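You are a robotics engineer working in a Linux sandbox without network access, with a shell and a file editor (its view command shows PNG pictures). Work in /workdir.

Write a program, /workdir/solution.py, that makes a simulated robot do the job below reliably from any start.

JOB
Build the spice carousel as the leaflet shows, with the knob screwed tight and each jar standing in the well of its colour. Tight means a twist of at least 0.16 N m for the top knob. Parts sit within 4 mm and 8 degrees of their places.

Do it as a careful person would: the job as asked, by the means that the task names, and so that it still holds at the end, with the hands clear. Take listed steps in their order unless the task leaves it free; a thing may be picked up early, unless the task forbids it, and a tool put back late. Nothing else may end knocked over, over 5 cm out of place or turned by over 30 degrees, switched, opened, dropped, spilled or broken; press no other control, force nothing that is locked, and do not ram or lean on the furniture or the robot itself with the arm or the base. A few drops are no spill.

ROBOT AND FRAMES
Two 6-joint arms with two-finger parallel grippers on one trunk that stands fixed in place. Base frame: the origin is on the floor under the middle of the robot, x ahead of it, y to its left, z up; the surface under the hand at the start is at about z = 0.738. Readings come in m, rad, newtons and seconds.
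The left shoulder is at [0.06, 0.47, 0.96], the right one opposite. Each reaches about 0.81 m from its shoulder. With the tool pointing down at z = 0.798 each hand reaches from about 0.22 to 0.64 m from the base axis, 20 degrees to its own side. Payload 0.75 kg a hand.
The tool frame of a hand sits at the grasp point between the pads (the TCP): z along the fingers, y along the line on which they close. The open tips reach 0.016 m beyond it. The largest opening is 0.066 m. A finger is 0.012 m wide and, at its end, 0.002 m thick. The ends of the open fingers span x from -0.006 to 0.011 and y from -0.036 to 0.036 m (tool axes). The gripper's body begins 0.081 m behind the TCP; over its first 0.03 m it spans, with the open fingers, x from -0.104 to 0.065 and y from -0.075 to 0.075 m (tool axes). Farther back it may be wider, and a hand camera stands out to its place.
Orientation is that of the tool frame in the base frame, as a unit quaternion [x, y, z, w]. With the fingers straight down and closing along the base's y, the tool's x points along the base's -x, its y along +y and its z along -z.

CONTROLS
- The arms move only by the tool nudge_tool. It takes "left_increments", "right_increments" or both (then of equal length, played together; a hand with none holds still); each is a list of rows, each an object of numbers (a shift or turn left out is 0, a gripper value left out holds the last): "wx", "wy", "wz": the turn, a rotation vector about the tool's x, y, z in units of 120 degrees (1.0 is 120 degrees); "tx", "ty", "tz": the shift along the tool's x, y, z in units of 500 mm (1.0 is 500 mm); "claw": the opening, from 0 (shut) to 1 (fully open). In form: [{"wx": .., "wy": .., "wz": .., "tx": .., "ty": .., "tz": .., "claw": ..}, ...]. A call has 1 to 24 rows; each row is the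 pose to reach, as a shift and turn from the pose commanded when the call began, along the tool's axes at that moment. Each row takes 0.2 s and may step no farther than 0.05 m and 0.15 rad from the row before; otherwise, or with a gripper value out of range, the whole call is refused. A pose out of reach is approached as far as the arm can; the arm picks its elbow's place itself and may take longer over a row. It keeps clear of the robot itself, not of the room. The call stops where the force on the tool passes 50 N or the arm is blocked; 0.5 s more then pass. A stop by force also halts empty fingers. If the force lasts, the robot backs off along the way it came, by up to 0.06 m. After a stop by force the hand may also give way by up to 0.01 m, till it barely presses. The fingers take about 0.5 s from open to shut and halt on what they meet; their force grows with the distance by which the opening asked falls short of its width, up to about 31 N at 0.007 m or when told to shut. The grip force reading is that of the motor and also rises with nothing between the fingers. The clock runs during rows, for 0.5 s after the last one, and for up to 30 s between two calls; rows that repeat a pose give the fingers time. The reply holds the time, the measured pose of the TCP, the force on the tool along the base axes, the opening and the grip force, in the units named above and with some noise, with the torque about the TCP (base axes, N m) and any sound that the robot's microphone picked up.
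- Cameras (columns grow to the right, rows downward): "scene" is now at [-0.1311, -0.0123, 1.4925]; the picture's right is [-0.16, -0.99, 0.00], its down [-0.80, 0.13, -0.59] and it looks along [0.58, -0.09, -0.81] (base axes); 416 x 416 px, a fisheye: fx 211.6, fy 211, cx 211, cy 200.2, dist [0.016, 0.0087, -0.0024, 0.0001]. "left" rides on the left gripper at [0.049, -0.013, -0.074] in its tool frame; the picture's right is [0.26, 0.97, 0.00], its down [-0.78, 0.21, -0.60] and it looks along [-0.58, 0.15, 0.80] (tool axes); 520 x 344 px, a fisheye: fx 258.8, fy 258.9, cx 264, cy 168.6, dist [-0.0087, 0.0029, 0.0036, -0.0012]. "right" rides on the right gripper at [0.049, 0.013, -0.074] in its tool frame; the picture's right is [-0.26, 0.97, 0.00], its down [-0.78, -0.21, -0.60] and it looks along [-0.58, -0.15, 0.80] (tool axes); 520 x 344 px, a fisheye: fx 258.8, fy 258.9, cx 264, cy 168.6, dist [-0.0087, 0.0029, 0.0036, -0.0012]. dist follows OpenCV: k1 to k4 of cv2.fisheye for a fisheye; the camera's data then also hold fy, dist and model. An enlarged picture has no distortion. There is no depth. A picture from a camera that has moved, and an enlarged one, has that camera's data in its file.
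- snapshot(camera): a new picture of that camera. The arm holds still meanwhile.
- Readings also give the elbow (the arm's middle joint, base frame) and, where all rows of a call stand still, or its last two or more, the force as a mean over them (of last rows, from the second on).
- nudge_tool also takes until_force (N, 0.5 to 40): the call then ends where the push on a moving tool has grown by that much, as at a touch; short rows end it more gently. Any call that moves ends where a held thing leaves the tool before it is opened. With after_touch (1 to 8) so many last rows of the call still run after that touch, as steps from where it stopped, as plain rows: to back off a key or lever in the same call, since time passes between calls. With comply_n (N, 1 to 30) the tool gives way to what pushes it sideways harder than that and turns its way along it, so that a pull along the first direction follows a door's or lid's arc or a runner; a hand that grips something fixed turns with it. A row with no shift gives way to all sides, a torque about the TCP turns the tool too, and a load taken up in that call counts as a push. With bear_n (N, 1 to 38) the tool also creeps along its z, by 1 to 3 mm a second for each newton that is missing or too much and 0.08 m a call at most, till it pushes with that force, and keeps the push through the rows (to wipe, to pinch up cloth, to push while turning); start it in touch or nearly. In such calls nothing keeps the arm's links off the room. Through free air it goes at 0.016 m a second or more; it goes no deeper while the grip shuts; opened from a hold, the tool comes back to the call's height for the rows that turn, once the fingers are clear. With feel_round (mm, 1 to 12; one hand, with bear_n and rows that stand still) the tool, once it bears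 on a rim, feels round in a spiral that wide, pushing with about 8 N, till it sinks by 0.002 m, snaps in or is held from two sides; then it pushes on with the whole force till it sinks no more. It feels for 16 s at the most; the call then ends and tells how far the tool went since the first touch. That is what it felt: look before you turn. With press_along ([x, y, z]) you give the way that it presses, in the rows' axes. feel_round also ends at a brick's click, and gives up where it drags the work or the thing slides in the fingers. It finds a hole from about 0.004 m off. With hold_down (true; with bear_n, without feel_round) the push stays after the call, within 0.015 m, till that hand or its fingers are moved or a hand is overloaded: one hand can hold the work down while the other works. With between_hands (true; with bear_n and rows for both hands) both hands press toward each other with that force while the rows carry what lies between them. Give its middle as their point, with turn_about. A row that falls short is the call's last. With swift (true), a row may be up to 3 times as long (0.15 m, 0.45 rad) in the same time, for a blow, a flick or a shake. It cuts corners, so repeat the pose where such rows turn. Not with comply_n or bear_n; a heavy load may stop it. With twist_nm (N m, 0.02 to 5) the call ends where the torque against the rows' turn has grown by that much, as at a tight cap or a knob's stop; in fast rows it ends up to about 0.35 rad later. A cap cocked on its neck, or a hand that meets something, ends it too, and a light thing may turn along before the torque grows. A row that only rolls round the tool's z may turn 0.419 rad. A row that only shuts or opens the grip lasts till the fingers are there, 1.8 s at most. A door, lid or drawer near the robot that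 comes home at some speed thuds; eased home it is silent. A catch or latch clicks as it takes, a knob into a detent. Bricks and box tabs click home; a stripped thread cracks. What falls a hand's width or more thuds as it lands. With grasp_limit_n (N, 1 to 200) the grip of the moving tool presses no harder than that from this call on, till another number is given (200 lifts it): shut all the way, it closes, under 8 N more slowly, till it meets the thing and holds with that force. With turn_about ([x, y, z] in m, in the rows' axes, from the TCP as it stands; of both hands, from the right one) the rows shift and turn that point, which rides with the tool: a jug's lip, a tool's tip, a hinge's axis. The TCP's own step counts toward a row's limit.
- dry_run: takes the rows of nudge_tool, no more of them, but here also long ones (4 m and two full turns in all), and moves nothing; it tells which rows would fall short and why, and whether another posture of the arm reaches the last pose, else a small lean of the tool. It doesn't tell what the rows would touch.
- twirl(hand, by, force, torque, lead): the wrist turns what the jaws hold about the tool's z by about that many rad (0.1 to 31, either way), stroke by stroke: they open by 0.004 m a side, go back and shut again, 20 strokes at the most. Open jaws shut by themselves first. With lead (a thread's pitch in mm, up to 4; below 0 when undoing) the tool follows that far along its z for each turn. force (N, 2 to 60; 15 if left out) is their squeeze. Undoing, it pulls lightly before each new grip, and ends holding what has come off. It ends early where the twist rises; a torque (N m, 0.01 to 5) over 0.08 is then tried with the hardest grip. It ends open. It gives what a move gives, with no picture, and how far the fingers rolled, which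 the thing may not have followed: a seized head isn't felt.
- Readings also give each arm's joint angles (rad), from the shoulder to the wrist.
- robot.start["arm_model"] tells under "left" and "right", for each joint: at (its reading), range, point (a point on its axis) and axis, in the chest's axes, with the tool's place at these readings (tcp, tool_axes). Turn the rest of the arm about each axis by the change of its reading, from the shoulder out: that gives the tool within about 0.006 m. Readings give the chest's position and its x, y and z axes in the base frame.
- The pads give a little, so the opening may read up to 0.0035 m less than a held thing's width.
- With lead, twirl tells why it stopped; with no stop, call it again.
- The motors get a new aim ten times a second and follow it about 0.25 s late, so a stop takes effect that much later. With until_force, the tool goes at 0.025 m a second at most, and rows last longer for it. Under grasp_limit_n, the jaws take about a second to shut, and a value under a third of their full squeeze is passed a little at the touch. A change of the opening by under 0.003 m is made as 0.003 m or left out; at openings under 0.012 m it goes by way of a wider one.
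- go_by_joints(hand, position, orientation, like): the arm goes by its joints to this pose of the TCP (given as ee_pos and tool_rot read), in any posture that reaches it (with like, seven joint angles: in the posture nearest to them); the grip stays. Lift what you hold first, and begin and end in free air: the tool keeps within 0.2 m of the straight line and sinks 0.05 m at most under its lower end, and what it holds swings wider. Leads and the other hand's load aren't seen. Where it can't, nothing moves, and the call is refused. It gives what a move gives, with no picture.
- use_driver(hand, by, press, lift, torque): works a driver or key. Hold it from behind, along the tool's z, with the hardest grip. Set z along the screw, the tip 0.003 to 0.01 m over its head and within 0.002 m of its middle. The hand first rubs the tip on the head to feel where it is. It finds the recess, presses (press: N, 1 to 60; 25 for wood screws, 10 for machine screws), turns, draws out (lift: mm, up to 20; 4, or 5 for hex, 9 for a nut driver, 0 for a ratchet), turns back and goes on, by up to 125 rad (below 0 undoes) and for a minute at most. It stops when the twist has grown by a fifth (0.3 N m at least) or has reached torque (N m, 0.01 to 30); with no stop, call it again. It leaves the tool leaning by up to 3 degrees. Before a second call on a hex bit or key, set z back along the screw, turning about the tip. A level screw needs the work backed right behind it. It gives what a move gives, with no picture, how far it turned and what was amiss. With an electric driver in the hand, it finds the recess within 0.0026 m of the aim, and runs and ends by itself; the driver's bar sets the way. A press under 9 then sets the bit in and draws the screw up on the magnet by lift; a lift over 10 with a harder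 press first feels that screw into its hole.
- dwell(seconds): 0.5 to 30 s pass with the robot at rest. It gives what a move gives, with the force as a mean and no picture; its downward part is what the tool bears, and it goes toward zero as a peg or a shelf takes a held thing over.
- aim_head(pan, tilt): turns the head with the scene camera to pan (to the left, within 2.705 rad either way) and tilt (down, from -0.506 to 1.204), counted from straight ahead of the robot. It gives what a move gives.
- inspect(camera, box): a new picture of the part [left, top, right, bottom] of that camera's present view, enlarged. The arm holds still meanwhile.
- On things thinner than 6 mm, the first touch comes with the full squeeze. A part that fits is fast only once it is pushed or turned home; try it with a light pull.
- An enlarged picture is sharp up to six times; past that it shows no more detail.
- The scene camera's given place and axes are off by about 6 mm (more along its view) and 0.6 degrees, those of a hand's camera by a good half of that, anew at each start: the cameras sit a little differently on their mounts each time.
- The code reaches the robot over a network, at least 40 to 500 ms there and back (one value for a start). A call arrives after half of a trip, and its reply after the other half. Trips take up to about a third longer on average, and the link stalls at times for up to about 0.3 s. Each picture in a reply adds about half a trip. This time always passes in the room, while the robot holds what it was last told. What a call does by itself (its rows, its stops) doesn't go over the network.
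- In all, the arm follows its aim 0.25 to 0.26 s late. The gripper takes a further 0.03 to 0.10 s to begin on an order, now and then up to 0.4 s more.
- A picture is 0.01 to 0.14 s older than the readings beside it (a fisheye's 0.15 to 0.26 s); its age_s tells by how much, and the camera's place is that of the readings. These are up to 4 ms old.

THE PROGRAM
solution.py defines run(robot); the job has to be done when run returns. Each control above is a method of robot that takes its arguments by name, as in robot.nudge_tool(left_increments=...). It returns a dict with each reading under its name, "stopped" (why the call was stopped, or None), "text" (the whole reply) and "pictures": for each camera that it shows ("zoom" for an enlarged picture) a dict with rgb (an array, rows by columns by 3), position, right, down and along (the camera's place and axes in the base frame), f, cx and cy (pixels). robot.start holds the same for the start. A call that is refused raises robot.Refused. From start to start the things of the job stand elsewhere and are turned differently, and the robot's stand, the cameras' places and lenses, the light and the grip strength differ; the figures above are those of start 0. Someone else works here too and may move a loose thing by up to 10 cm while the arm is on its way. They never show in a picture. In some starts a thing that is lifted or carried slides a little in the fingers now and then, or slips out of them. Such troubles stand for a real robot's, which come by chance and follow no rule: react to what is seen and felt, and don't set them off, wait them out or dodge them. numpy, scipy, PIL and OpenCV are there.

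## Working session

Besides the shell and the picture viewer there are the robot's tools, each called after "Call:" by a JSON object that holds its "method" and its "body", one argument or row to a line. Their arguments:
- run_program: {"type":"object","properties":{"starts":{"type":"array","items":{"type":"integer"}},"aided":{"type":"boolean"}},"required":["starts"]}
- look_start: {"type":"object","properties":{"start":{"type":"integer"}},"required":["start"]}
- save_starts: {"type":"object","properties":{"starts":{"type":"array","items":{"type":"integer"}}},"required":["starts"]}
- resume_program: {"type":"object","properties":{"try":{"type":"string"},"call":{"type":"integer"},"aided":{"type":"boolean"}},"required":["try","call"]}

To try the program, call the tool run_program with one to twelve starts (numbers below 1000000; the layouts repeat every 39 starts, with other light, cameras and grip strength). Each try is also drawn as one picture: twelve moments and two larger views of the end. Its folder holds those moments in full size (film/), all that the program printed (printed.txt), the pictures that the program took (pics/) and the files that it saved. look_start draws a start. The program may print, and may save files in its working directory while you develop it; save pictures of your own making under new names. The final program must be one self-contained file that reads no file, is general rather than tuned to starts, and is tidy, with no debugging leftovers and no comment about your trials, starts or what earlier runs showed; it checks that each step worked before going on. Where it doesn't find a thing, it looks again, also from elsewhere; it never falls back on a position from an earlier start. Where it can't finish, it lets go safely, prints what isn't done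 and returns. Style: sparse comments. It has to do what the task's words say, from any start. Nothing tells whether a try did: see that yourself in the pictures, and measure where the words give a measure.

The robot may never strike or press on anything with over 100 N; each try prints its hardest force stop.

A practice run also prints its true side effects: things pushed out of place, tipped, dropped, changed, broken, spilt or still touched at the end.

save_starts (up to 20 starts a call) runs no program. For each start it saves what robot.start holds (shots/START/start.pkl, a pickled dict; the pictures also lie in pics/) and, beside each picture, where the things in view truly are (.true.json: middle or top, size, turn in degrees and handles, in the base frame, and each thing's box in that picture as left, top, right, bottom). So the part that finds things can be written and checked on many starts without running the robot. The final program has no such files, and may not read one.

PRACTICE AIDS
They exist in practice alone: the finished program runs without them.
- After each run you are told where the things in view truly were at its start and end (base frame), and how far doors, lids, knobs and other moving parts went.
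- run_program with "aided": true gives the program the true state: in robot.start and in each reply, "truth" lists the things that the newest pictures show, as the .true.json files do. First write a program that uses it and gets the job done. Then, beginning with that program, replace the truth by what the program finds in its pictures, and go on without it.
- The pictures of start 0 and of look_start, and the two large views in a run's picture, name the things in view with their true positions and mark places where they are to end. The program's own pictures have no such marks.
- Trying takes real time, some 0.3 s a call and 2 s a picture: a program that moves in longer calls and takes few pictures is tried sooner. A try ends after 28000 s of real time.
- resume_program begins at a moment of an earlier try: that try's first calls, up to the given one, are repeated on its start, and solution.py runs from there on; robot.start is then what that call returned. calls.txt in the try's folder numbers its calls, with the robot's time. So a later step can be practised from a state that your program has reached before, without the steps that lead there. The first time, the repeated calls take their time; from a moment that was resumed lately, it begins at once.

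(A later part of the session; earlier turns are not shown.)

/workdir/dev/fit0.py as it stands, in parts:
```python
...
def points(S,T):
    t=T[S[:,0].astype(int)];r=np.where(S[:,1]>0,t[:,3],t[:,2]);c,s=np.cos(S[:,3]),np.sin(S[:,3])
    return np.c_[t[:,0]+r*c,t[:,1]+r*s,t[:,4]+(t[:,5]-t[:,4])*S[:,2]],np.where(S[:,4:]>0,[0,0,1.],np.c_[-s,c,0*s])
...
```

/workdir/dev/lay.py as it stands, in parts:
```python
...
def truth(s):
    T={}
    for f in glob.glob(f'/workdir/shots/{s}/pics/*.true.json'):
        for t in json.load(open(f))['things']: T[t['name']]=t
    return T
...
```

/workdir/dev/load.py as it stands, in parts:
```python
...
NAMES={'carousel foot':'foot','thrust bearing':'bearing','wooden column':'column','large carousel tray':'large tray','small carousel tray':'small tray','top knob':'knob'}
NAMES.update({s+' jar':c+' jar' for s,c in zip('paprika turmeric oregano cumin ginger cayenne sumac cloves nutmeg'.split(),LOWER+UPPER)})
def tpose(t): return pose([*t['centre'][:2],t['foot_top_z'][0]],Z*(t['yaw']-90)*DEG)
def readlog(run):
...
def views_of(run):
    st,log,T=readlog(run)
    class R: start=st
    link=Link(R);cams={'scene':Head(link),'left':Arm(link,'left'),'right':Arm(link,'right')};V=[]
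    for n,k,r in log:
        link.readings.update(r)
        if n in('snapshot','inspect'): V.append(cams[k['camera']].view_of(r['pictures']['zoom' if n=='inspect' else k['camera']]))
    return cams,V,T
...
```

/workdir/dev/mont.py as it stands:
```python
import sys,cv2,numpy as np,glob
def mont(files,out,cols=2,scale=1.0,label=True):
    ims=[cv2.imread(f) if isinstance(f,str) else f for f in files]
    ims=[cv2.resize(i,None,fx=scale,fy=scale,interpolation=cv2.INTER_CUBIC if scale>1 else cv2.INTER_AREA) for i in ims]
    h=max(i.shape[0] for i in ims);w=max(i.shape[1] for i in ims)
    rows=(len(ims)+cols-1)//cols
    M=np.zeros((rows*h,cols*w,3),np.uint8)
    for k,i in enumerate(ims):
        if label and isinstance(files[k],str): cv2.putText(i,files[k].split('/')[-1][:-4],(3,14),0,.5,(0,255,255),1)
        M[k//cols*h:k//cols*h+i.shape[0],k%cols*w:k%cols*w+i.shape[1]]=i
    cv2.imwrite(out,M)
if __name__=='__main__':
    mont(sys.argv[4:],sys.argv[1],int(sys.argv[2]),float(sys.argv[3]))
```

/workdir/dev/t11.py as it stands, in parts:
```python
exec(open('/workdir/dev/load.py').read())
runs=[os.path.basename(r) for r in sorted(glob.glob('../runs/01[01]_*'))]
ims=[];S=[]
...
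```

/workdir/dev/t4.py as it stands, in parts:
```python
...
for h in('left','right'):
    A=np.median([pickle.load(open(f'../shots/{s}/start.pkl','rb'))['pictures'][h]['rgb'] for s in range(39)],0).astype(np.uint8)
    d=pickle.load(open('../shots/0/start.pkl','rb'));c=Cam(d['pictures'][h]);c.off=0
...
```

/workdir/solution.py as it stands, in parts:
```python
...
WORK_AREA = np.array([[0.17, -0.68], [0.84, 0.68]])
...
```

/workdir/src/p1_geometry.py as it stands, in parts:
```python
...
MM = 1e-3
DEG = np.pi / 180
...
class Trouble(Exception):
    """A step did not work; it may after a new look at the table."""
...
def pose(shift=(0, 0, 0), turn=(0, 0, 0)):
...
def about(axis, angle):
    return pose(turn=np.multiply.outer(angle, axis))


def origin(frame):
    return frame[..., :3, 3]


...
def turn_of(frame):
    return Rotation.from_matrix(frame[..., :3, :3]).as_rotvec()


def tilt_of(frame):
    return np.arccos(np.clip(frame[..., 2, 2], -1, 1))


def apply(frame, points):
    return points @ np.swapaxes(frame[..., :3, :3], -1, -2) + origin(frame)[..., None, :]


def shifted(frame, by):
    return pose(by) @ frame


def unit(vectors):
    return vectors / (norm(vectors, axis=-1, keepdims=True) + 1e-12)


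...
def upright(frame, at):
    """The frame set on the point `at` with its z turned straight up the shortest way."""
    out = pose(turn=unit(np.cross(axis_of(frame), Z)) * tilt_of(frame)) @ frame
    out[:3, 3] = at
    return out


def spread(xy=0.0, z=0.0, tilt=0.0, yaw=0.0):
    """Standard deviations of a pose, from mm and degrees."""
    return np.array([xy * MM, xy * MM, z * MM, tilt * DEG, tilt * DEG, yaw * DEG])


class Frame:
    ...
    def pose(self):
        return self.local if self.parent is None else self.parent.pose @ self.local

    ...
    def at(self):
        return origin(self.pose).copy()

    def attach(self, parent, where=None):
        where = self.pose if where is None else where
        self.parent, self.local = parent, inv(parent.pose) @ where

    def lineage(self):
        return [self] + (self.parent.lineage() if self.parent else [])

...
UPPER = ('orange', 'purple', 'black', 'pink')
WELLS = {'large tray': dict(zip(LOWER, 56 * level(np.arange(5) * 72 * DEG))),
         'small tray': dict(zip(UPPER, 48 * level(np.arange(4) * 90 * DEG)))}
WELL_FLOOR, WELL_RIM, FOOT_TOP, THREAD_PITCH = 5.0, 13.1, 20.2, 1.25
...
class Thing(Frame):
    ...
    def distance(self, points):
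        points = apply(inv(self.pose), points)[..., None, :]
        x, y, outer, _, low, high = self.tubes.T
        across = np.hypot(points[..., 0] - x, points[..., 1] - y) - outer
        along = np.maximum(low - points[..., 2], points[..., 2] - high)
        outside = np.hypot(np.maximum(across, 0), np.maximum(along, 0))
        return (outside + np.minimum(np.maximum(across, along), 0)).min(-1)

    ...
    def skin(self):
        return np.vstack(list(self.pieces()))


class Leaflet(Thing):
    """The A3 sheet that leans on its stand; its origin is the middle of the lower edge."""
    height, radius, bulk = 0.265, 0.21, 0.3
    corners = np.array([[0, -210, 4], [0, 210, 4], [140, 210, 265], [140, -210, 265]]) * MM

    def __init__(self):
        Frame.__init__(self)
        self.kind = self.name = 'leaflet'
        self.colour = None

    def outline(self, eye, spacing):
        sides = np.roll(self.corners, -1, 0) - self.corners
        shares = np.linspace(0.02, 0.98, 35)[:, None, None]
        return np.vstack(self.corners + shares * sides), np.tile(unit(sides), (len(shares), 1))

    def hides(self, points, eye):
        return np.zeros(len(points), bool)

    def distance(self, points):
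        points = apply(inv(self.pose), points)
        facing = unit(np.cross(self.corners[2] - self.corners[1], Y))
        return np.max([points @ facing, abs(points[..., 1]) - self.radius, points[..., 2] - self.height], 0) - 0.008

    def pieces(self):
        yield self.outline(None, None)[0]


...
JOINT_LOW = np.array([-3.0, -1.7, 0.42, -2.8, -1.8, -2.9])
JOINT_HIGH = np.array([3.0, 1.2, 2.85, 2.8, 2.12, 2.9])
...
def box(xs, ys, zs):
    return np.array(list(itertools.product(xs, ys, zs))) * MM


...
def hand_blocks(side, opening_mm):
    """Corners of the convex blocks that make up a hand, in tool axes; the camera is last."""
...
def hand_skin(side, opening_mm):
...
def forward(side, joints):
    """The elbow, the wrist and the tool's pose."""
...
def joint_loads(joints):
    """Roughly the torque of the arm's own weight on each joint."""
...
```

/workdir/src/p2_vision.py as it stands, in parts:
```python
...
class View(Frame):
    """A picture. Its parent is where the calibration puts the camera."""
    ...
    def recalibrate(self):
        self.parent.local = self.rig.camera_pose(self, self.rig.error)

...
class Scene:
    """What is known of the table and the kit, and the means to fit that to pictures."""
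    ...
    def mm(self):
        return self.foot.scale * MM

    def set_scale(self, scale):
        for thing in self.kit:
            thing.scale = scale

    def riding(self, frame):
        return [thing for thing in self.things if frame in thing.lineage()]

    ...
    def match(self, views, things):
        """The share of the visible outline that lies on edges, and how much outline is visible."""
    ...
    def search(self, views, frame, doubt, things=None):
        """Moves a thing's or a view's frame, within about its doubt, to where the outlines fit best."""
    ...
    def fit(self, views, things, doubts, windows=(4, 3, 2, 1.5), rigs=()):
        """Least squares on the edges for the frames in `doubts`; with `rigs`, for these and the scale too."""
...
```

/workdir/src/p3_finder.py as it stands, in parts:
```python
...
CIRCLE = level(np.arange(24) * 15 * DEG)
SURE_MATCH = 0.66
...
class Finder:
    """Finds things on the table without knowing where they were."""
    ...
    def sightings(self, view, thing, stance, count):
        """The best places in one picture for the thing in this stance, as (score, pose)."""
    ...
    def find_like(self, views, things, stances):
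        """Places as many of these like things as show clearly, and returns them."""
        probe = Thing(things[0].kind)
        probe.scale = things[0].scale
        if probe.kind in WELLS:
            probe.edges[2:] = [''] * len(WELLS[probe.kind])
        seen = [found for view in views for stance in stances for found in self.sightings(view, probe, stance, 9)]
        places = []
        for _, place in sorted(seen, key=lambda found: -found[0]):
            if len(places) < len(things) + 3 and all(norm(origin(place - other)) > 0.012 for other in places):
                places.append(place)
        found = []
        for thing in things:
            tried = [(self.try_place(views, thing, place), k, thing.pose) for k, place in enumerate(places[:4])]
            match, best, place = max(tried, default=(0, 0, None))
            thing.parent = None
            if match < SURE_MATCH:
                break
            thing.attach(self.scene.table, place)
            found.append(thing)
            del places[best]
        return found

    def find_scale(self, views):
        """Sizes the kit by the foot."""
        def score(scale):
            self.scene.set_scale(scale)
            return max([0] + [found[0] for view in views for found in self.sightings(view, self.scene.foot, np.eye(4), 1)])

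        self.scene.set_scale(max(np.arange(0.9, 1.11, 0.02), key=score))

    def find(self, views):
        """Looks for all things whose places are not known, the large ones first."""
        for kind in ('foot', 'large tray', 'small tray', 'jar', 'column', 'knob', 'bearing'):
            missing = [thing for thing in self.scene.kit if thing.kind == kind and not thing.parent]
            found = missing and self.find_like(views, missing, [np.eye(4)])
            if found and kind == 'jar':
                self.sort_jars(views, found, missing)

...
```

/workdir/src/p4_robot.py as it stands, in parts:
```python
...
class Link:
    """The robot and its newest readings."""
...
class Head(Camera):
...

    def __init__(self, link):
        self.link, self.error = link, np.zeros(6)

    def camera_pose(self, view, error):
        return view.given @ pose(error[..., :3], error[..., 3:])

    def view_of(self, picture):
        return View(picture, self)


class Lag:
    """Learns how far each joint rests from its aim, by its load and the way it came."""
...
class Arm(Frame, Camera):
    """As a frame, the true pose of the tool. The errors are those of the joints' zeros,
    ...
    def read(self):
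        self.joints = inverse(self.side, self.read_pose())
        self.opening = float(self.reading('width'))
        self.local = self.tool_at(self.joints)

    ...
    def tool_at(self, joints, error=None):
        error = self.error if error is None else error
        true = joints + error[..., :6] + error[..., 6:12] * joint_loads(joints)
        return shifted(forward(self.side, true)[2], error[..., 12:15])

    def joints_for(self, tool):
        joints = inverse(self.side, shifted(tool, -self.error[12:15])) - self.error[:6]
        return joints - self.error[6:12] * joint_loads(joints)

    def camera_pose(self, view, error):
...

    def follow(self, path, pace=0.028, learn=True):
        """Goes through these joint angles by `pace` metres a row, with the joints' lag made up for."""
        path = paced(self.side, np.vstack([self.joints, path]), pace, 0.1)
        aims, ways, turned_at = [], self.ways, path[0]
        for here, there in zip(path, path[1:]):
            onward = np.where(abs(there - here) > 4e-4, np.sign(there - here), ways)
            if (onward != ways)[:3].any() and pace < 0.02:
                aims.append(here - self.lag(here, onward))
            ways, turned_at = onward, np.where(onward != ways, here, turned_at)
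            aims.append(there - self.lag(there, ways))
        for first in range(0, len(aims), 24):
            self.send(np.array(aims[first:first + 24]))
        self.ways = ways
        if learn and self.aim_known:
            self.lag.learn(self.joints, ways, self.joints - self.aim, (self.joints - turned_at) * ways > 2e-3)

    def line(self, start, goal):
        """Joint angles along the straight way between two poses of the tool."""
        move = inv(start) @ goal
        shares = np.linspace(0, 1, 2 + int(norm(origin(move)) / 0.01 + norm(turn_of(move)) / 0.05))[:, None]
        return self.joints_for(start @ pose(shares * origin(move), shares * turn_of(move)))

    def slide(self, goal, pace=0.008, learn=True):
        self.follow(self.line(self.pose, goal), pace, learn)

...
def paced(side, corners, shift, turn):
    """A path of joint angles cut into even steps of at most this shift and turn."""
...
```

View /workdir/dev/m.png

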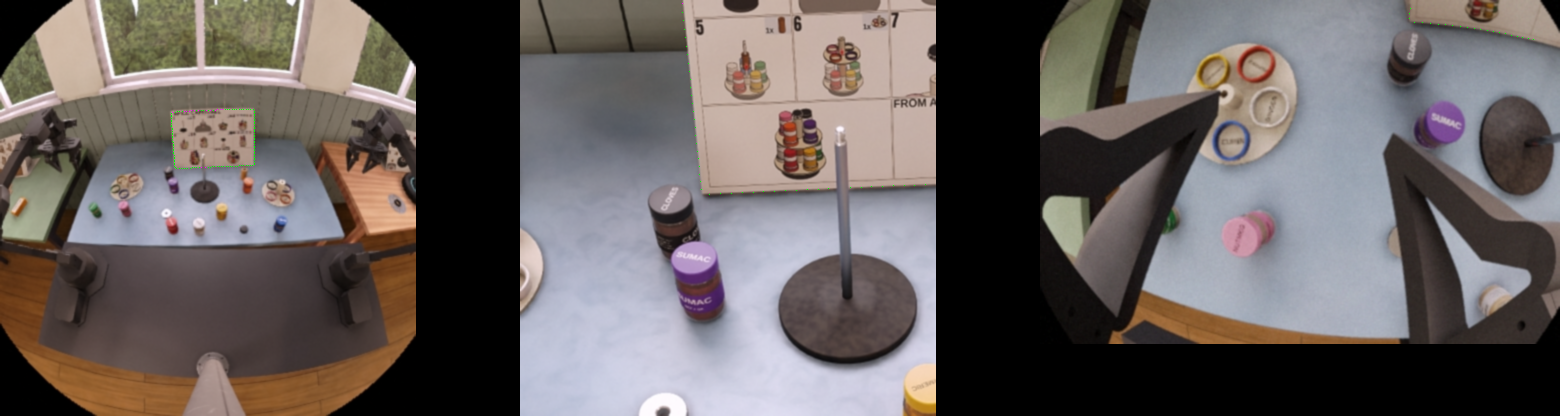

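```bash
cd /workdir && sed -i 's/\[140, 210, 265\], \[140, -210, 265\]/[152, 210, 265], [152, -210, 265]/' src/p1_geometry.py && cat > src/p5_planner.py <<'E'
# ---------------------------------------------------------------- planning

# How high the fingertips stand on each kind of thing, mm.
TIP_HEIGHT = {'foot': 30, 'bearing': 1.8, 'large tray': 17, 'column': 45, 'small tray': 58, 'knob': 5, 'jar': 50}
LEANS = np.array([0, 14, 27, 38, 48, 56, 64, -14]) * DEG
PAD = 0.01 * Z
STAND_OFF, LEAST_GAP, GOOD_GAP = 0.07, 0.004, 0.014
TAKE_SLACK, RELEASE_SLACK = 0.018, 0.011
NOTHING = np.zeros((0, 3))

Hold = namedtuple('Hold', 'cost arm tool place blockers swept')
Move = namedtuple('Move', 'cost take put')


def cheapest(options):
    return min(filter(None, options), key=lambda option: option.cost, default=None)


def backed(tool, by):
    return tool @ pose(np.multiply.outer(by, -Z))


def raised(frame, by):
    return shifted(frame, np.multiply.outer(by, Z))


def strain(joints):
    """How awkward a posture is; infinite where the arm cannot take it well."""
    margin = np.minimum(joints - JOINT_LOW, JOINT_HIGH - joints)
    cost = 0.5 * np.exp(-margin.clip(0) / 0.2).sum(-1) + 0.08 * (joints[..., [3, 5]] ** 2).sum(-1)
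    return np.where(margin.min(-1) > 0, cost, np.inf)


class Planner:
    def __init__(self, scene, arms):
        self.scene, self.arms = scene, arms
        self.borders = None

    def mark_table(self):
        """Takes the table to reach at least as far as the things on it."""
        feet = np.vstack([apply(thing.pose, thing.skin()) for thing in self.scene.things])
        self.borders = ConvexHull(feet[:, :2]).equations

    def table_spots(self, radius):
        spots = np.array(list(itertools.product(*map(np.arange, *WORK_AREA, (0.012, 0.012)), self.scene.table.at[2:])))
        return spots[(spots[:, :2] @ self.borders[:, :2].T + self.borders[:, 2]).max(1) < -radius]

    def loose(self, thing):
        return thing.parent is self.scene.table and thing not in (self.scene.foot, self.scene.leaflet)

    def others(self, frame):
        return [thing for thing in self.scene.things if frame not in thing.lineage()]

    def sweep(self, arm, joints, opening, load=NOTHING):
        """Points on the hand, its load and the underside of the forearm along these postures."""
        hand = apply(arm.tool_at(joints), np.vstack([hand_skin(arm.side, round(opening / MM)), load]))
        elbow, wrist, _ = forward(arm.side, joints + arm.error[:6])
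        shell = 0.04 * np.vstack([CIRCLE[::3], unit(CIRCLE[::3] - Z), -Z])
        forearm = np.linspace(wrist, elbow, 11)[:6, :, None] + shell
        return np.vstack([hand.reshape(-1, 3), forearm.reshape(-1, 3)])

    def gaps(self, points, things):
        """The room between the points and each thing, and lastly the table."""
        gaps = []
        for thing in things:
            near = points[abs(points[:, 1] - thing.middle[1]) < thing.bulk + 0.03]
            near = near[norm(near - thing.middle, axis=1) < thing.bulk + 0.03]
            gaps.append(thing.distance(near).min() if len(near) else 0.03)
        return np.array(gaps + [points[:, 2].min() - self.scene.table.at[2]])

    def tools_on(self, thing, place, lean):
        """The tool's poses all round a thing at this place, leaning so far from its axis."""
        height = TIP_HEIGHT[thing.kind] * self.scene.mm + 6 * MM * (np.cos(lean) + abs(np.sin(lean)))
        return place @ pose(height * Z) @ about(Z, np.arange(0, 360, 10) * DEG) @ about(Y, np.pi - lean) @ pose(-PAD)

    def hold(self, arm, thing, place, lean, rise, slack):
        """The best way to stand the hand on a thing that comes or goes straight up by `rise`."""
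        tools = self.tools_on(thing, place, lean)[:, None]
        empty = arm.joints_for(backed(tools, np.linspace(0, STAND_OFF, 4)))
        laden = arm.joints_for(raised(tools, np.linspace(0, rise, 2 + int(rise / 0.03))))
        strains = np.hstack([strain(empty), strain(laden)]).max(1) + 0.3 * abs(lean - 20 * DEG)
        others, best = self.others(thing), None
        for k in np.argsort(strains):
            if strains[k] >= (best.cost if best else np.inf):
                break
            swept = np.vstack([self.sweep(arm, empty[k], thing.grip_width + slack),
                               self.sweep(arm, laden[k, 1:], thing.grip_width)])
            *gaps, over_table = self.gaps(swept, others)
            blockers = [other for other, gap in zip(others, gaps) if gap < LEAST_GAP]
            if over_table > MM and all(map(self.loose, blockers)):
                cost = strains[k] + 2 * np.clip(1 - min(gaps) / GOOD_GAP, 0, 1) + sum(3 + 40 * b.radius for b in blockers)
                best = cheapest([best, Hold(cost, arm, tools[k, 0], place, blockers, swept)])
        return best

    def takes(self, thing, place, leans=LEANS):
        holds = {(arm, lean): self.hold(arm, thing, place, lean, 0.025, TAKE_SLACK) for arm in self.arms for lean in leans}
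        return {way: hold for way, hold in holds.items() if hold}

    def puts(self, thing, place, rise, ways):
        holds = {(arm, lean): self.hold(arm, thing, place, lean, rise, RELEASE_SLACK) for arm, lean in ways}
        return {way: hold for way, hold in holds.items() if hold}

    @staticmethod
    def pair(takes, puts):
        return cheapest(Move(takes[way].cost + puts[way].cost, takes[way], puts[way]) for way in takes if way in puts)

    def free_spots(self, thing, keep_clear, arms):
        """Places on the table for a thing, the best first: near, roomy and in easy reach."""
        spots = self.table_spots(thing.radius)
        low = keep_clear[keep_clear[:, 2] < self.scene.table.at[2] + thing.height + GOOD_GAP]
        taken = np.vstack([apply(other.pose, other.skin()) for other in self.others(thing)])
        room = cKDTree(taken[:, :2]).query(spots[:, :2])[0] - thing.radius
        free = (room > 0.028) & (cKDTree(low[:, :2]).query(spots[:, :2])[0] > thing.radius + GOOD_GAP)
        reach = np.min([norm((spots - arm.shoulder)[:, :2], axis=1) for arm in arms], 0)
        cost = norm(spots - thing.at, axis=1) - 4 * room.clip(0, 0.07) + 3 * (abs(reach - 0.42) - 0.09).clip(0)
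        chosen = []
        for spot in spots[free][np.argsort(cost[free])]:
            if len(chosen) < 12 and all(norm(spot - other) > 0.05 for other in chosen):
                chosen.append(spot)
        return [pose(spot) for spot in chosen]

    def aside(self, thing, keep_clear, onward=None):
        """A move to a free spot; with `onward`, to one from which one of these holds can follow."""
        takes, moves = self.takes(thing, thing.pose), []
        for place in self.free_spots(thing, keep_clear, {arm for arm, _ in onward or takes} or self.arms):
            move = self.pair(takes, self.puts(thing, place, 0.025, takes))
            if move and onward:
                after = self.pair(self.takes(thing, place, {lean for _, lean in onward}), onward)
                move = after and move._replace(cost=move.cost + after.cost)
            if move and not move.put.blockers:
                moves.append(move)
            if len(moves) == 2:
                break
        return cheapest(moves)

    def route(self, arm, goal):
        """Joint angles from where the arm is to the goal, as low as keeps clear of everything."""
        held, others = self.scene.riding(arm), self.others(arm)
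        load = np.vstack([NOTHING] + [apply(inv(arm.pose) @ thing.pose, thing.skin()) for thing in held])
        ends = np.array([arm.joints, goal])
        wanted = np.minimum(self.gaps(self.sweep(arm, ends, arm.opening, load), others) - 2 * MM, 0.02)

        def via(joints, height, pull):
            tool = arm.tool_at(joints)
            inward = unit((arm.shoulder - origin(tool)) * [1, 1, 0])
            tool = shifted(tool, max(height - origin(tool)[2], 0) * Z + pull * inward)
            return np.clip(arm.joints_for(tool), JOINT_LOW, JOINT_HIGH)

        lowest, best = origin(arm.tool_at(ends))[:, 2].min(), (-np.inf, None)
        for rise, pull in itertools.product((0, 0.03, 0.06, 0.09, 0.13, 0.18, 0.24, 0.3), (0, 0.05, 0.12, -0.05)):
            first, last = (via(end, lowest + rise, 0) for end in ends)
            middle = [via(end, 0, pull) for end in (first, last) if pull]
            path = np.array([ends[0], first, *middle, last, goal])
            swept = self.sweep(arm, paced(arm.side, path, 0.015, 0.1), arm.opening, load)
            spare = (self.gaps(swept, others) - wanted).min()
            if spare >= 0:
                return path[1:]
            best = max(best, (spare, path[1:]), key=lambda option: option[0])
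        raise Trouble(f'the {arm.name} arm finds no free way')

    def work_spots(self):
        """Places for the foot where one hand can stand upright over it and the other reaches it too."""
        scene, foot = self.scene, self.scene.foot
        spots = np.vstack([foot.at, self.table_spots(foot.radius - 0.01)])
        near, far = np.sort([norm((spots - arm.shoulder)[:, :2], axis=1) for arm in self.arms], 0)
        options = []
        for spot, reach in zip(*(values[(near < 0.53) & (far < 0.65)] for values in (spots, far))):
            track = (np.linspace(foot.at, spot, 20)[:, None] + foot.skin()[-60:]).reshape(-1, 3)
            track = np.vstack([track, np.linspace(foot.at, spot, 20)[:, None].repeat(24, 1).reshape(-1, 3) + np.tile(foot.radius * CIRCLE, (20, 1))])
            area = np.vstack([track, self.surround(spot)])
            blockers = [other for other in self.others(foot) if other.distance(area).min() < 0.01]
            cost = norm(spot - foot.at) + 1.5 * reach + sum(0.03 + other.radius for other in blockers)
            options.append(Hold(cost, None, None, shifted(foot.pose, spot - foot.at), blockers, area))
        return sorted(options, key=lambda option: option.cost)

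    def surround(self, spot):
        """Points that cover the ground which the carousel needs."""
        radius = self.scene.parts['large tray'].radius + 0.012
        return spot + np.vstack([share * radius * CIRCLE for share in (0.25, 0.5, 0.75, 1)])


E
sed -i 's/^JOINT_LOW = .*/JOINT_LOW = np.array([-3.0, -1.2, 0.42, -2.8, 0.2, -2.9])/' src/p1_geometry.py
cd dev && cat > t12.py <<'E'
exec(open('/workdir/dev/load.py').read())
from lay import truth
rng=np.random.default_rng(1)
def sim(s):
    class R: start=pickle.load(open(f'../shots/{s}/start.pkl','rb'))
    link=Link(R);arms=[Arm(link,n) for n in('left','right')];T={NAMES.get(k,k):v for k,v in truth(s).items()}
    sc=Scene();sc.set_scale(T['foot']['size'][2]/.2179);sc.table.local=pose(Z*T['foot']['foot_top_z'][0])
    for t in sc.kit:t.attach(sc.table,upright(tpose(T[t.name]),[*T[t.name]['centre'][:2],sc.table.at[2]]))
    if 'leaflet' in T: sc.leaflet.attach(sc.table,tpose(T['leaflet'])@about(Z,np.pi)@pose(-.096*X))
    P=Planner(sc,arms);P.mark_table();out=[]
    def put(a,q): a.joints=q;a.local=a.tool_at(q)
    for a in arms: a.error=a.error_doubt*rng.normal(size=21);put(a,a.rest)
    def go(a,T):
        q=a.joints_for(T)
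        try:P.route(a,q)
        except Trouble: out.append('NOROUTE')
        put(a,q)
    def do(t,m,parent,rise):
        a=m.take.arm;a.opening=t.grip_width+TAKE_SLACK;go(a,backed(m.take.tool,STAND_OFF));put(a,a.joints_for(m.take.tool));t.attach(a);a.opening=t.grip_width
        put(a,a.joints_for(raised(m.take.tool,.025)));go(a,raised(m.put.tool,rise));put(a,a.joints_for(m.put.tool));t.attach(parent);put(a,a.joints_for(backed(m.put.tool,STAND_OFF)))
    def aside(t,keep,onward=None,depth=0):
        for i in range(4):
            m=P.aside(t,keep,onward)
            if not m or depth>2: raise Trouble('no aside '+t.name)
            if not m.take.blockers: out.append(('relay:' if onward else 'p:')+t.name[:3]);return do(t,m,sc.table,.025)
            aside(m.take.blockers[0],np.vstack([keep,m.take.swept]),None,depth+1)
        raise Trouble('aside loop')
    def bring(t,place,rise,parent,leans=LEANS):
        keep=P.surround(sc.foot.at)
        for i in range(6):
            puts=P.puts(t,place,rise,itertools.product(arms,leans))
            if not puts: raise Trouble('no put '+t.name)
            m=P.pair(P.takes(t,t.pose,{l for _,l in puts}),puts)
            if not m: aside(t,keep,puts)
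            elif m.take.blockers+m.put.blockers: aside((m.take.blockers+m.put.blockers)[0],np.vstack([keep,m.take.swept,m.put.swept]))
            else:
                out.append(f'{t.name[:3].upper()}{m.take.arm.name[0]}{(np.pi-tilt_of(m.put.tool))/DEG:.0f}'+(f'({m.cost:.1f})' if m.cost>2.5 else ''));return do(t,m,parent,rise)
        raise Trouble('loop '+t.name)
    try:
        w=P.work_spots()[0];out.append(str(origin(w.place)[:2]))
        for b in w.blockers:
            if b.distance(w.swept).min()<.01: aside(b,w.swept)
        sc.foot.attach(sc.table,w.place);z=FOOT_TOP*sc.mm
        for k in('bearing','large tray','column','small tray','knob'):
            t=sc.parts[k];bring(t,raised(sc.foot.pose,z),sc.foot.height-z+.015,sc.foot,[0] if k=='knob' else LEANS);z+=t.height
            tr={'large tray':'large tray','knob':'small tray'}.get(k)
            for c,w in WELLS.get(tr,{}).items(): bring(sc.jars[c],sc.parts[tr].pose@pose((w+5*Z)*sc.mm),.025,sc.parts[tr])
    except (Trouble,IndexError) as e: out.append('FAIL '+str(e))
    return out
for s in map(int,sys.argv[1:]):
    t0=time.time();o=sim(s);print(s,round(time.time()-t0),*o,flush=True)
E
export OMP_NUM_THREADS=1 OPENBLAS_NUM_THREADS=1; (python3 t12.py $(seq 0 9) > a.txt 2>&1 & python3 t12.py $(seq 10 19) > b.txt 2>&1; wait); cat a.txt b.txt
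```

```text
0 12 [ 0.36 -0.06] p:whi p:bla BEAr48(2.6) LARl48 REDl14 YELr14 relay:gre GREr27 BLUr0 WHIr0 NOROUTE COLr27 SMAr14 KNOr0 ORAr14 PURl48 BLAr14 PINr27 NOROUTE
1 13 [0.33 0.02] p:ora BEAr48(2.6) LARl48 REDl14 YELr14 GREl14 BLUl27 WHIr27 COLr27 SMAr14 KNOl0 ORAl14 PURl14 BLAl14 PINl14
Traceback (most recent call last):
  File "/workdir/dev/t12.py", line 51, in <module>
    t0=time.time();o=sim(s);print(s,round(time.time()-t0),*o,flush=True)
                     ~~~^^^
  File "/workdir/dev/t12.py", line 8, in sim
    for t in sc.kit:t.attach(sc.table,upright(tpose(T[t.name]),[*T[t.name]['centre'][:2],sc.table.at[2]]))
                                                    ~^^^^^^^^
KeyError: 'bearing'
10 12 [0.4  0.06] p:col BEAr48(2.8) NOROUTE LARl48 REDr38 YELr27 NOROUTE GREl14 BLUl14 WHIr27 COLl27 SMAr27 relay:kno KNOl0 ORAr38 NOROUTE PURl14 relay:bla BLAl14 NOROUTE PINl14
11 11 [ 0.4  -0.08] p:kno p:yel p:blu BEAl48(2.8) LARl48 REDl14 YELr14 relay:gre GREr27 BLUr27 WHIr0 COLl38 SMAr14 KNOr0 ORAr14 PURl56(2.8) BLAl14 PINl27
12 8 [0.35 0.03] p:bea p:bla p:pin BEAl48(3.7) NOROUTE LARl56 REDl14 YELr14 GREl27 NOROUTE BLUr14 FAIL no aside white jar
13 11 [ 0.35 -0.03] p:bea BEAl48(2.5) LARl48 REDr27 YELr0 GREl14 BLUr38 WHIr14 COLr27 SMAr14 KNOr0 ORAl27 PURl14 NOROUTE BLAl14 PINl27
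14 12 [0.36 0.04] p:bea p:whi p:whi BEAr48(2.6) LARl48 REDl14 YELr14 GREl0 NOROUTE BLUl27 WHIl38 NOROUTE COLl27 SMAr27 KNOl0 ORAr27 PURl14 NOROUTE BLAl27 PINl14
15 10 [0.35 0.03] p:pur BEAl48(2.7) LARl48 REDl0 YELr14 GREl14 relay:blu BLUl14 WHIr14 NOROUTE COLr38 SMAr27 FAIL no aside knob
16 13 [ 0.34 -0.02] p:red p:bla BEAl48(2.7) NOROUTE LARl48 REDr14 YELr14 GREl14 BLUr14 WHIr14 COLr27 SMAr14 KNOr0 ORAr0 PURr14 BLAr14 NOROUTE PINl14
17 13 [ 0.35 -0.03] p:ora BEAl48(2.7) LARl48 REDl14 YELr14 GREl27 BLUr0 NOROUTE WHIr14 NOROUTE p:pur COLl48 SMAr14 relay:kno NOROUTE KNOr0 ORAr14 PURl14 NOROUTE BLAl27 PINl14
18 10 [0.35 0.03] p:blu BEAl48(2.7) LARl48 REDl14 YELr27 GREl27 BLUl27 NOROUTE WHIl38 COLl27 SMAr14 FAIL no aside knob
19 13 [ 0.4  -0.07] p:bea BEAl48(2.6) LARl48 REDl27 YELr14 GREl38 BLUr38 NOROUTE WHIl27 COLl27 SMAr14 relay:kno KNOr0 ORAr27 relay:pur PURr14 NOROUTE BLAr14 NOROUTE PINl27
```

```bash
cd /workdir && python3 - <<'E'
s=open('src/p5_planner.py').read()
s=s.replace('''    def free_spots(self, thing, keep_clear, arms):
        """Places on the table for a thing, the best first: near, roomy and in easy reach."""''','''    def free_spots(self, thing, keep_clear, stages):
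        """Places on the table for a thing, the best first: near, roomy and in easy reach at each stage."""''')
s=s.replace('''        reach = np.min([norm((spots - arm.shoulder)[:, :2], axis=1) for arm in arms], 0)
        cost = norm(spots - thing.at, axis=1) - 4 * room.clip(0, 0.07) + 3 * (abs(reach - 0.42) - 0.09).clip(0)
''','''        cost = 0.5 * norm(spots - thing.at, axis=1) - 4 * room.clip(0, 0.07)
        for ways in stages:
            cost += 5 * np.min([abs(arm.reach(spots) - 0.43 - 0.2 * np.sin(lean)) - 0.12 for arm, lean in ways], 0).clip(0)
''')
s=s.replace('''        for place in self.free_spots(thing, keep_clear, {arm for arm, _ in onward or takes} or self.arms):
''','''        for place in self.free_spots(thing, keep_clear, filter(None, (takes, onward))):
''')
i=s.index("        lowest, best = origin(");j=s.index("    def surround")
s=s[:i]+'''        lowest, options = origin(arm.tool_at(ends))[:, 2].min(), []
        for rise, pull in itertools.product((0, 0.03, 0.06, 0.09, 0.13, 0.18, 0.24, 0.3), (0, 0.05, 0.12, -0.05)):
            first, last = (via(end, lowest + rise, 0) for end in ends)
            middle = [via(end, 0, pull) for end in (first, last) if pull]
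            path = np.array([ends[0], first, *middle, last, goal])
            swept = self.sweep(arm, paced(arm.side, path, 0.015, 0.1), arm.opening, load)
            options.append((((self.gaps(swept, others) - wanted) / wanted.clip(3 * MM)).min(), path[1:]))
            if options[-1][0] >= 0:
                break
        spare, path = max(options, key=lambda option: option[0])
        if spare < -0.65:
            raise Trouble(f'the {arm.name} arm finds no free way')
        return path

    def work_spots(self):
        """Places for the foot where one hand can stand upright over it and the other reaches it too."""
        foot, options = self.scene.foot, []
        spots = np.vstack([foot.at, self.table_spots(foot.radius - 0.01)])
        near, far = np.sort([arm.reach(spots) for arm in self.arms], 0)
        for k in np.flatnonzero((near < 0.53) & (far < 0.65)):
            track = np.linspace(foot.at, spots[k], 20)[:, None] + foot.radius * CIRCLE
            ground = np.vstack([*track, self.surround(spots[k])])
            blockers = [other for other in self.others(foot) if other.distance(ground).min() < 0.01]
            cost = norm(spots[k] - foot.at) + 2.5 * far[k] + sum(0.03 + other.radius for other in blockers)
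            options.append(Spot(cost, spots[k], blockers, ground))
        return sorted(options, key=lambda option: option.cost)

'''+s[j:]
s=s.replace("Move = namedtuple('Move', 'cost take put')\n","Move = namedtuple('Move', 'cost take put')\nSpot = namedtuple('Spot', 'cost at blockers ground')\n")
open('src/p5_planner.py','w').write(s)
s=open('src/p4_robot.py').read()
s=s.replace('''    def camera_pose(self, view, error):
        seat''','''    def reach(self, points):
        return norm((points - self.shoulder - self.error[12:15])[..., :2], axis=-1)

    def camera_pose(self, view, error):
        seat''')
open('src/p4_robot.py','w').write(s)
s=open('dev/t12.py').read()
s=s.replace("    for t in sc.kit:t.attach(sc.table,upright","    for t in [t for t in sc.kit if t.name in T]:t.attach(sc.table,upright")
s=s.replace("P.mark_table();out=[]","P.mark_table();out=[]\n    for t in sc.kit:\n        if not t.parent: t.local=pose([.62,0,.74]);t.attach(sc.table,P.free_spots(t,np.zeros((1,3)),[])[0])")
s=s.replace("origin(w.place)","w.at").replace("w.swept","w.ground").replace("w.place","pose(w.at)").replace("out.append('NOROUTE')","out.append('NOROUTE'+a.name[0]+str(a.at)+str(origin(T)))")
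s=s.replace("a=m.take.arm;","a=m.take.arm;b=arms[arms[0] is a];go(b,b.tool_at(b.rest));")
s=s.replace("print(s,round(time.time()-t0),*o,flush=True)","print(s,round(time.time()-t0),*[x for x in o if not(x[:3].isupper() and x[3] in'lr') or '(3' in x or '(4' in x],flush=True)")
open('dev/t12.py','w').write(s)
E
cd dev;export OMP_NUM_THREADS=1 OPENBLAS_NUM_THREADS=1; (python3 t12.py $(seq 0 19) > a.txt 2>&1 & python3 t12.py $(seq 20 38) > b.txt 2>&1; wait); cat a.txt b.txt
```

```text
0 11 [ 0.35 -0.06] p:whi p:bla relay:gre
1 12 [0.33 0.  ] p:ora
2 10 [0.36 0.04] p:whi p:bla FAIL no aside knob
3 12 [ 0.34 -0.02] p:bea p:kno NOROUTEl[0.32 0.1  0.82][ 0.34 -0.06  0.94]
4 10 [0.35 0.03] p:kno p:red BEAr48(3.0) FAIL no aside knob
5 12 [0.35 0.03] p:kno p:pur p:bla NOROUTEr[ 0.57 -0.11  0.83][0.34 0.08 0.86]
6 10 [ 0.35 -0.03] p:whi p:pur FAIL no aside knob
7 10 [ 0.39 -0.07] p:kno GREl56(3.3) NOROUTEl[0.43 0.15 0.82][ 0.41 -0.1   0.95]
8 8 [0.37 0.05] p:bla FAIL no aside knob
9 13 [ 0.33 -0.02] p:red p:yel relay:kno
10 13 [ 0.33 -0.03] p:kno p:blu p:whi relay:kno NOROUTEl[0.4  0.3  0.83][ 0.35 -0.07  0.96]
11 10 [ 0.39 -0.06] p:kno p:yel p:blu p:bla relay:blu relay:kno
12 12 [0.35 0.03] p:bea p:bla relay:kno
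13 10 [ 0.35 -0.03] p:bea
14 9 [0.34 0.04] p:bea p:whi
15 10 [0.35 0.04] p:pur relay:blu p:ora relay:kno NOROUTEl[0.42 0.19 0.83][ 0.37 -0.    0.96]
16 9 [ 0.33 -0.02] p:red p:bla
17 10 [ 0.35 -0.04] p:ora NOROUTEr[ 0.25 -0.27  0.83][ 0.4  -0.01  0.86] p:pur relay:kno
18 7 [0.35 0.03] p:blu FAIL no aside knob
19 9 [ 0.33 -0.03] p:bea p:whi
20 11 [ 0.36 -0.03] p:pur BEAl48(3.1)
21 11 [0.37 0.06] relay:kno
22 12 [ 0.35 -0.03] p:ora p:pin p:bla
23 11 [0.34 0.02] p:yel p:whi BEAl48(4.4) relay:kno
24 10 [ 0.36 -0.07] p:bea p:bla BEAr48(3.5) NOROUTEl[0.41 0.28 0.83][ 0.32 -0.11  0.97]
25 9 [ 0.39 -0.06]
26 13 [0.33 0.  ] p:col p:whi NOROUTEr[ 0.41 -0.18  0.83][0.32 0.06 0.86] relay:kno
27 10 [ 0.35 -0.03] p:kno p:ora p:pur WHIr64(3.9) FAIL no aside knob
28 11 [ 0.33 -0.01] p:bea p:col KNOr0(3.3)
29 7 [ 0.35 -0.03] p:kno p:blu FAIL no aside knob
30 10 [ 0.35 -0.04] p:bea relay:kno
31 10 [0.34 0.03] p:whi BEAl48(3.7)
32 12 [ 0.36 -0.02] p:kno p:ora relay:kno NOROUTEl[0.41 0.42 0.83][ 0.36 -0.06  0.96]
33 11 [ 0.34 -0.02] p:col p:kno p:red
34 8 [ 0.35 -0.03] p:ora FAIL no aside knob
35 8 [ 0.31 -0.02] p:bea p:ora p:pur GREr64(3.3) NOROUTEr[ 0.29 -0.32  0.83][0.32 0.04 0.87] FAIL no put knob
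36 10 [ 0.35 -0.03] p:whi p:pur p:bla relay:gre
37 9 [ 0.36 -0.04] p:bea p:kno p:whi NOROUTEl[0.41 0.16 0.83][ 0.36 -0.08  0.95]
38 7 [0.33 0.02] p:bea p:red FAIL no aside knob
```

```bash
cd /workdir && python3 - <<'E'
s=open('src/p5_planner.py').read()
i=s.index("    def route(");j=s.index("    def work_spots")
s=s[:i]+'''    def route(self, arm, goal):
        """Legs of joint angles from where the arm is to the goal, as low as keeps clear of everything."""
        held, others = self.scene.riding(arm), self.others(arm)
        load = np.vstack([NOTHING] + [apply(inv(arm.pose) @ thing.pose, thing.skin()) for thing in held])
        ends = np.array([arm.joints, goal])
        tools = arm.tool_at(ends)
        at_ends = self.gaps(self.sweep(arm, ends, arm.opening, load), others) - 2 * MM

        def clear(leg, room):
            swept = self.sweep(arm, paced(arm.side, leg, 0.015, 0.1), arm.opening, load)
            return (self.gaps(swept, others) >= np.minimum(at_ends, room)).all()

        def exits(tool, height, room):
            moves = np.vstack([0 * X, 0.06 * CIRCLE[::4]]) + max(height - origin(tool)[2], 0) * Z
            legs = (arm.joints_for(shifted(tool, np.linspace(0, move, 6))).clip(JOINT_LOW, JOINT_HIGH) for move in moves)
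            return [leg for leg in legs if clear(leg, room)]

        for room, rise in itertools.product((0.022, 0.012, 0.005), (0, 0.04, 0.08, 0.13, 0.18, 0.24, 0.3)):
            firsts, lasts = (exits(tool, origin(tools)[:, 2].min() + rise, room) for tool in tools)
            for first, last in itertools.product(firsts[:1 if room > 0.02 else 4], lasts[:1 if rise < 0.08 else 7]):
                across = np.array([first[-1], last[-1]])
                if clear(across, room):
                    return first, across, last[::-1]
        raise Trouble(f'the {arm.name} arm finds no free way')

'''+s[j:]
s=s.replace("'knob': 5,","'knob': 6,").replace("38, 48, 56","38, 49, 56")
s=s.replace('''            cost = norm(spots[k] - foot.at) + 2.5 * far[k] + sum(0.03 + other.radius for other in blockers)
''','''            cost = norm(spots[k] - foot.at) + 2.5 * far[k] + sum(0.03 + other.radius for other in blockers)
            cost += 0.08 * (min(self.arms, key=lambda arm: arm.reach(spots[k])).reach(knob.at) > 0.7)
''').replace("foot, options = self.scene.foot, []","foot, knob, options = self.scene.foot, self.scene.parts['knob'], []")
s=s.replace('''    def route(''','''    def relay(self, thing, keep_clear, puts):
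        """A move that lets one of these holds follow, or at least hands the thing to their arm."""
        any_lean = {(arm, lean): hold for (arm, _), hold in puts.items() for lean in LEANS}
        return self.aside(thing, keep_clear, puts) or self.aside(thing, keep_clear, any_lean)

    def route(''')
open('src/p5_planner.py','w').write(s)

s=open('src/p4_robot.py').read()
s=s.replace('''    def follow(self, path, pace=0.028, learn=True):
        """Goes through these joint angles by `pace` metres a row, with the joints' lag made up for."""
        path = paced(self.side, np.vstack([self.joints, path]), pace, 0.1)
''','''    def follow(self, legs, pace=0.028, learn=True):
        """Goes along legs of joint angles by `pace` metres a row, with the joints' lag made up for."""
        path = self.joints[None]
        for leg in legs:
            path = np.vstack([path, paced(self.side, np.vstack([path[-1], leg]), pace, 0.1)])
        path = path[1:]
''').replace("self.follow(self.line(self.pose, goal), pace, learn)","self.follow([self.line(self.pose, goal)[1:]], pace, learn)")
s=s.replace('''        return joints - self.error[6:12] * joint_loads(joints)
''','''        return joints - self.error[6:12] * joint_loads(joints - self.error[6:12] * joint_loads(joints))
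''')
s=s.replace('''    def __init__(self, link):
        self.link, self.error = link, np.zeros(6)
''','''    def __init__(self, link, arms):
        self.link, self.arms, self.error = link, arms, np.zeros(6)
''').replace("        return View(picture, self)\n","        return View(picture, self, blocks=[block for arm in self.arms for block in arm.hand() + arm.limbs()])\n")
s=s.replace('''    def view_of(self, picture):
        self.read()
        blocks = hand_blocks(self.side, round(self.opening / MM))[:-1]
        return View(picture, self, self.joints, [apply(self.pose, block) for block in blocks])
''','''    def hand(self):
        return [apply(self.pose, block) for block in hand_blocks(self.side, round(self.opening / MM))]

    def limbs(self):
        elbow, wrist, _ = forward(self.side, self.joints + self.error[:6])
        cube = box(*[(-40, 40)] * 3)
        return [np.vstack([elbow + cube, end + cube]) for end in (self.shoulder, wrist)]

    def view_of(self, picture):
        return View(picture, self, self.joints, self.hand()[:-1])
''')
open('src/p4_robot.py','w').write(s)

s=open('src/p3_finder.py').read()
i=s.index("    def find_scale(");j=s.index("    def find(self")
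s=s[:i]+'''    def find_foot(self, views):
        """Finds the foot and sizes the kit by it."""
        scene, foot, seen = self.scene, self.scene.foot, []
        for scale, view in itertools.product((0.93, 0.975, 1.02, 1.07), views):
            scene.set_scale(scale)
            seen += [(score, scale, place) for score, place in self.sightings(view, foot, np.eye(4), 1)]
        for _, scale, place in sorted(seen, key=lambda found: -found[0])[:5]:
            scene.set_scale(scale)
            foot.attach(scene.table, place)
            scene.fit(views, [foot], {foot: spread(10)}, (6, 4, 3, 2), [views[0].rig])
            if scene.match(views, [foot])[0] > SURE_MATCH:
                return
        foot.parent = None

    def find_leaflet(self, wide, views):
        scene, leaflet = self.scene, self.scene.leaflet
        for y in (0, 0.15, -0.15, 0.3, -0.3):
            leaflet.attach(scene.table, pose([0.68, y, scene.table.at[2]]))
            scene.search([wide], leaflet, spread(60, yaw=5))
            scene.fit([wide] + views, [leaflet], {leaflet: spread(10, yaw=3)}, (8, 5, 3, 2))
            if scene.match([wide], [leaflet])[0] > 0.6:
                return
        leaflet.parent = None

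'''+s[j:]
s=s.replace("if match < SURE_MATCH:","if match < SURE_MATCH - 0.1 * (thing.kind in WELLS):")
open('src/p3_finder.py','w').write(s)

s=open('dev/load.py').read()
s=s.replace("cams={'scene':Head(link),'left':Arm(link,'left'),'right':Arm(link,'right')};V=[]","cams={'left':Arm(link,'left'),'right':Arm(link,'right')};cams['scene']=Head(link,list(cams.values()));V=[]").replace("        link.readings.update(r)\n","        link.readings.update(r);cams['left'].read();cams['right'].read()\n")
open('dev/load.py','w').write(s)
s=open('dev/t12.py').read()
s=s.replace("m=P.aside(t,keep,onward)","m=P.relay(t,keep,onward) if onward else P.aside(t,keep)").replace("print(s,round","any(x[:4] in('FAIL','NORO') for x in o) and print(s,round")
open('dev/t12.py','w').write(s)
E
cat > dev/t13.py <<'E'
exec(open('/workdir/dev/load.py').read())
runs=[os.path.basename(r) for r in sorted(glob.glob('../runs/01[01]_*'))]
for run in runs:
    cams,V,T=views_of(run);sc=Scene();F=Finder(sc);tiles=V[1:9];t0=time.time()
    F.find_foot([tiles[i] for i in(1,2,5,6)]);F.find_leaflet(V[0],tiles);F.find(tiles);t1=time.time()
    views=list(tiles);ms=[]
    def joint():
        th=[t for t in sc.kit if t.parent]
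        d={t:spread(20,yaw=3) for t in th};d.update({v:spread(.5,.5,.12,.12) for v in views[8:]});d[sc.table]=spread(0,10)
        sc.fit(views,th,d,(4,3,2,1.5),list({v.rig for v in views}))
    for i,v in enumerate(V[9:]):
        v.recalibrate();sc.search([v],v,spread(12,12,4,4),sc.things);sc.fit([v],sc.things,{v:spread(20,20,5,5)},(6,4,3,2));ms.append(sc.match([v],sc.things)[0])
        if ms[-1]>.6: views.append(v)
        if i%6 in(2,5): joint()
    joint()
    d={t.name:t.at-origin(tpose(T[t.name])) for t in sc.kit if t.parent};m=np.median(list(d.values()),0)
    A=np.array([t.at for t in sc.kit if t.parent]);B=A-np.array(list(d.values()));M=cv2.estimateAffinePartial2D(A[:,:2]*1e3,B[:,:2]*1e3)[0]
    sl=np.array([np.r_[origin(v.local)/MM,turn_of(v.local)/DEG] for v in views[8:]])
    print(run[4:],round(t1-t0),round(time.time()-t1),'ds %.3f'%(sc.foot.scale-T['foot']['size'][2]/.2179),[t.name for t in sc.kit+[sc.leaflet] if not t.parent],[k for k in d if norm(d[k]-m)>.015],m*1e3,'sim %.4f'%norm(M[0,:2]),'res %.2f'%np.std(A[:,:2]*1e3@M[:,:2].T+M[:,2]-B[:,:2]*1e3),'min %.2f'%min(ms),sl.std(0),'worst %.2f %s'%min((sc.match(views,[t])[0],t.name) for t in sc.things),flush=True)
E
cd dev;export OMP_NUM_THREADS=1 OPENBLAS_NUM_THREADS=1; (python3 t12.py $(seq 0 38) > a.txt 2>&1 & python3 t13.py > b.txt 2>&1; wait); cat a.txt b.txt
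```

```text
7 12 [ 0.39 -0.07] p:kno relay:gre NOROUTEl[0.43 0.15 0.82][ 0.41 -0.1   0.95]
10 14 [ 0.33 -0.03] p:kno p:blu relay:kno NOROUTEl[0.4  0.3  0.83][ 0.35 -0.07  0.96]
23 9 [0.34 0.  ] p:yel p:whi BEAl49(4.5) FAIL no put knob
32 15 [ 0.34 -0.03] p:kno p:whi p:ora relay:kno relay:kno NOROUTEl[0.41 0.42 0.83][ 0.35 -0.07  0.96]
start1 7 5 ds 0.000 ['bearing', 'small tray', 'red jar'] ['pink jar'] [-7.99 -1.02  1.93] sim 1.0018 res 98.33 min 0.70 [0.07 0.07 0.14 0.03 0.03 0.02] worst 0.10 leaflet
start51 7 6 ds -0.005 ['bearing', 'pink jar'] ['white jar'] [-4.44 -3.77  3.95] sim 1.0046 res 61.00 min 0.71 [0.13 0.12 0.19 0.02 0.03 0.03] worst 0.31 white jar
start52 7 5 ds -0.002 ['bearing', 'knob', 'green jar', 'purple jar'] ['white jar'] [ 3.86  1.67 -1.27] sim 1.0013 res 63.59 min 0.70 [0.21 0.14 0.17 0.04 0.07 0.09] worst 0.18 leaflet
start53 7 6 ds -0.004 ['bearing'] [] [-2.04 -2.56 -1.46] sim 1.0030 res 0.31 min 0.82 [0.11 0.11 0.25 0.03 0.04 0.02] worst 0.41 leaflet
start55 7 6 ds -0.006 ['bearing'] ['pink jar'] [-4.45  1.16  3.22] sim 1.0037 res 34.96 min 0.69 [0.14 0.14 0.17 0.05 0.06 0.04] worst 0.25 pink jar
start57 7 4 ds -0.004 ['red jar', 'green jar', 'white jar', 'orange jar', 'purple jar', 'pink jar'] [] [ 2.39 -1.57 -0.7 ] sim 1.0033 res 0.24 min 0.73 [0.1  0.06 0.08 0.02 0.02 0.03] worst 0.14 leaflet
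start59 8 5 ds -0.007 ['bearing', 'blue jar'] [] [-6.82  3.06  2.64] sim 1.0041 res 0.33 min 0.78 [0.11 0.11 0.1  0.03 0.03 0.04] worst 0.30 leaflet
start62 8 5 ds 0.001 ['small tray', 'blue jar'] [] [-1.41  1.76  0.09] sim 0.9996 res 0.30 min 0.71 [0.13 0.16 0.2  0.05 0.06 0.05] worst 0.26 leaflet
start66 8 7 ds -0.002 [] [] [ 1.94  0.43 -0.65] sim 1.0014 res 0.26 min 0.78 [0.21 0.18 0.31 0.06 0.08 0.06] worst 0.23 leaflet
start70 7 6 ds -0.003 ['white jar', 'orange jar', 'pink jar'] [] [-1.46 -7.51  1.48] sim 1.0026 res 0.23 min 0.76 [0.12 0.12 0.13 0.04 0.04 0.05] worst 0.37 leaflet
start75 8 7 ds -0.004 [] [] [0.97 4.81 0.25] sim 1.0020 res 0.27 min 0.77 [0.13 0.12 0.16 0.03 0.05 0.04] worst 0.53 leaflet
```

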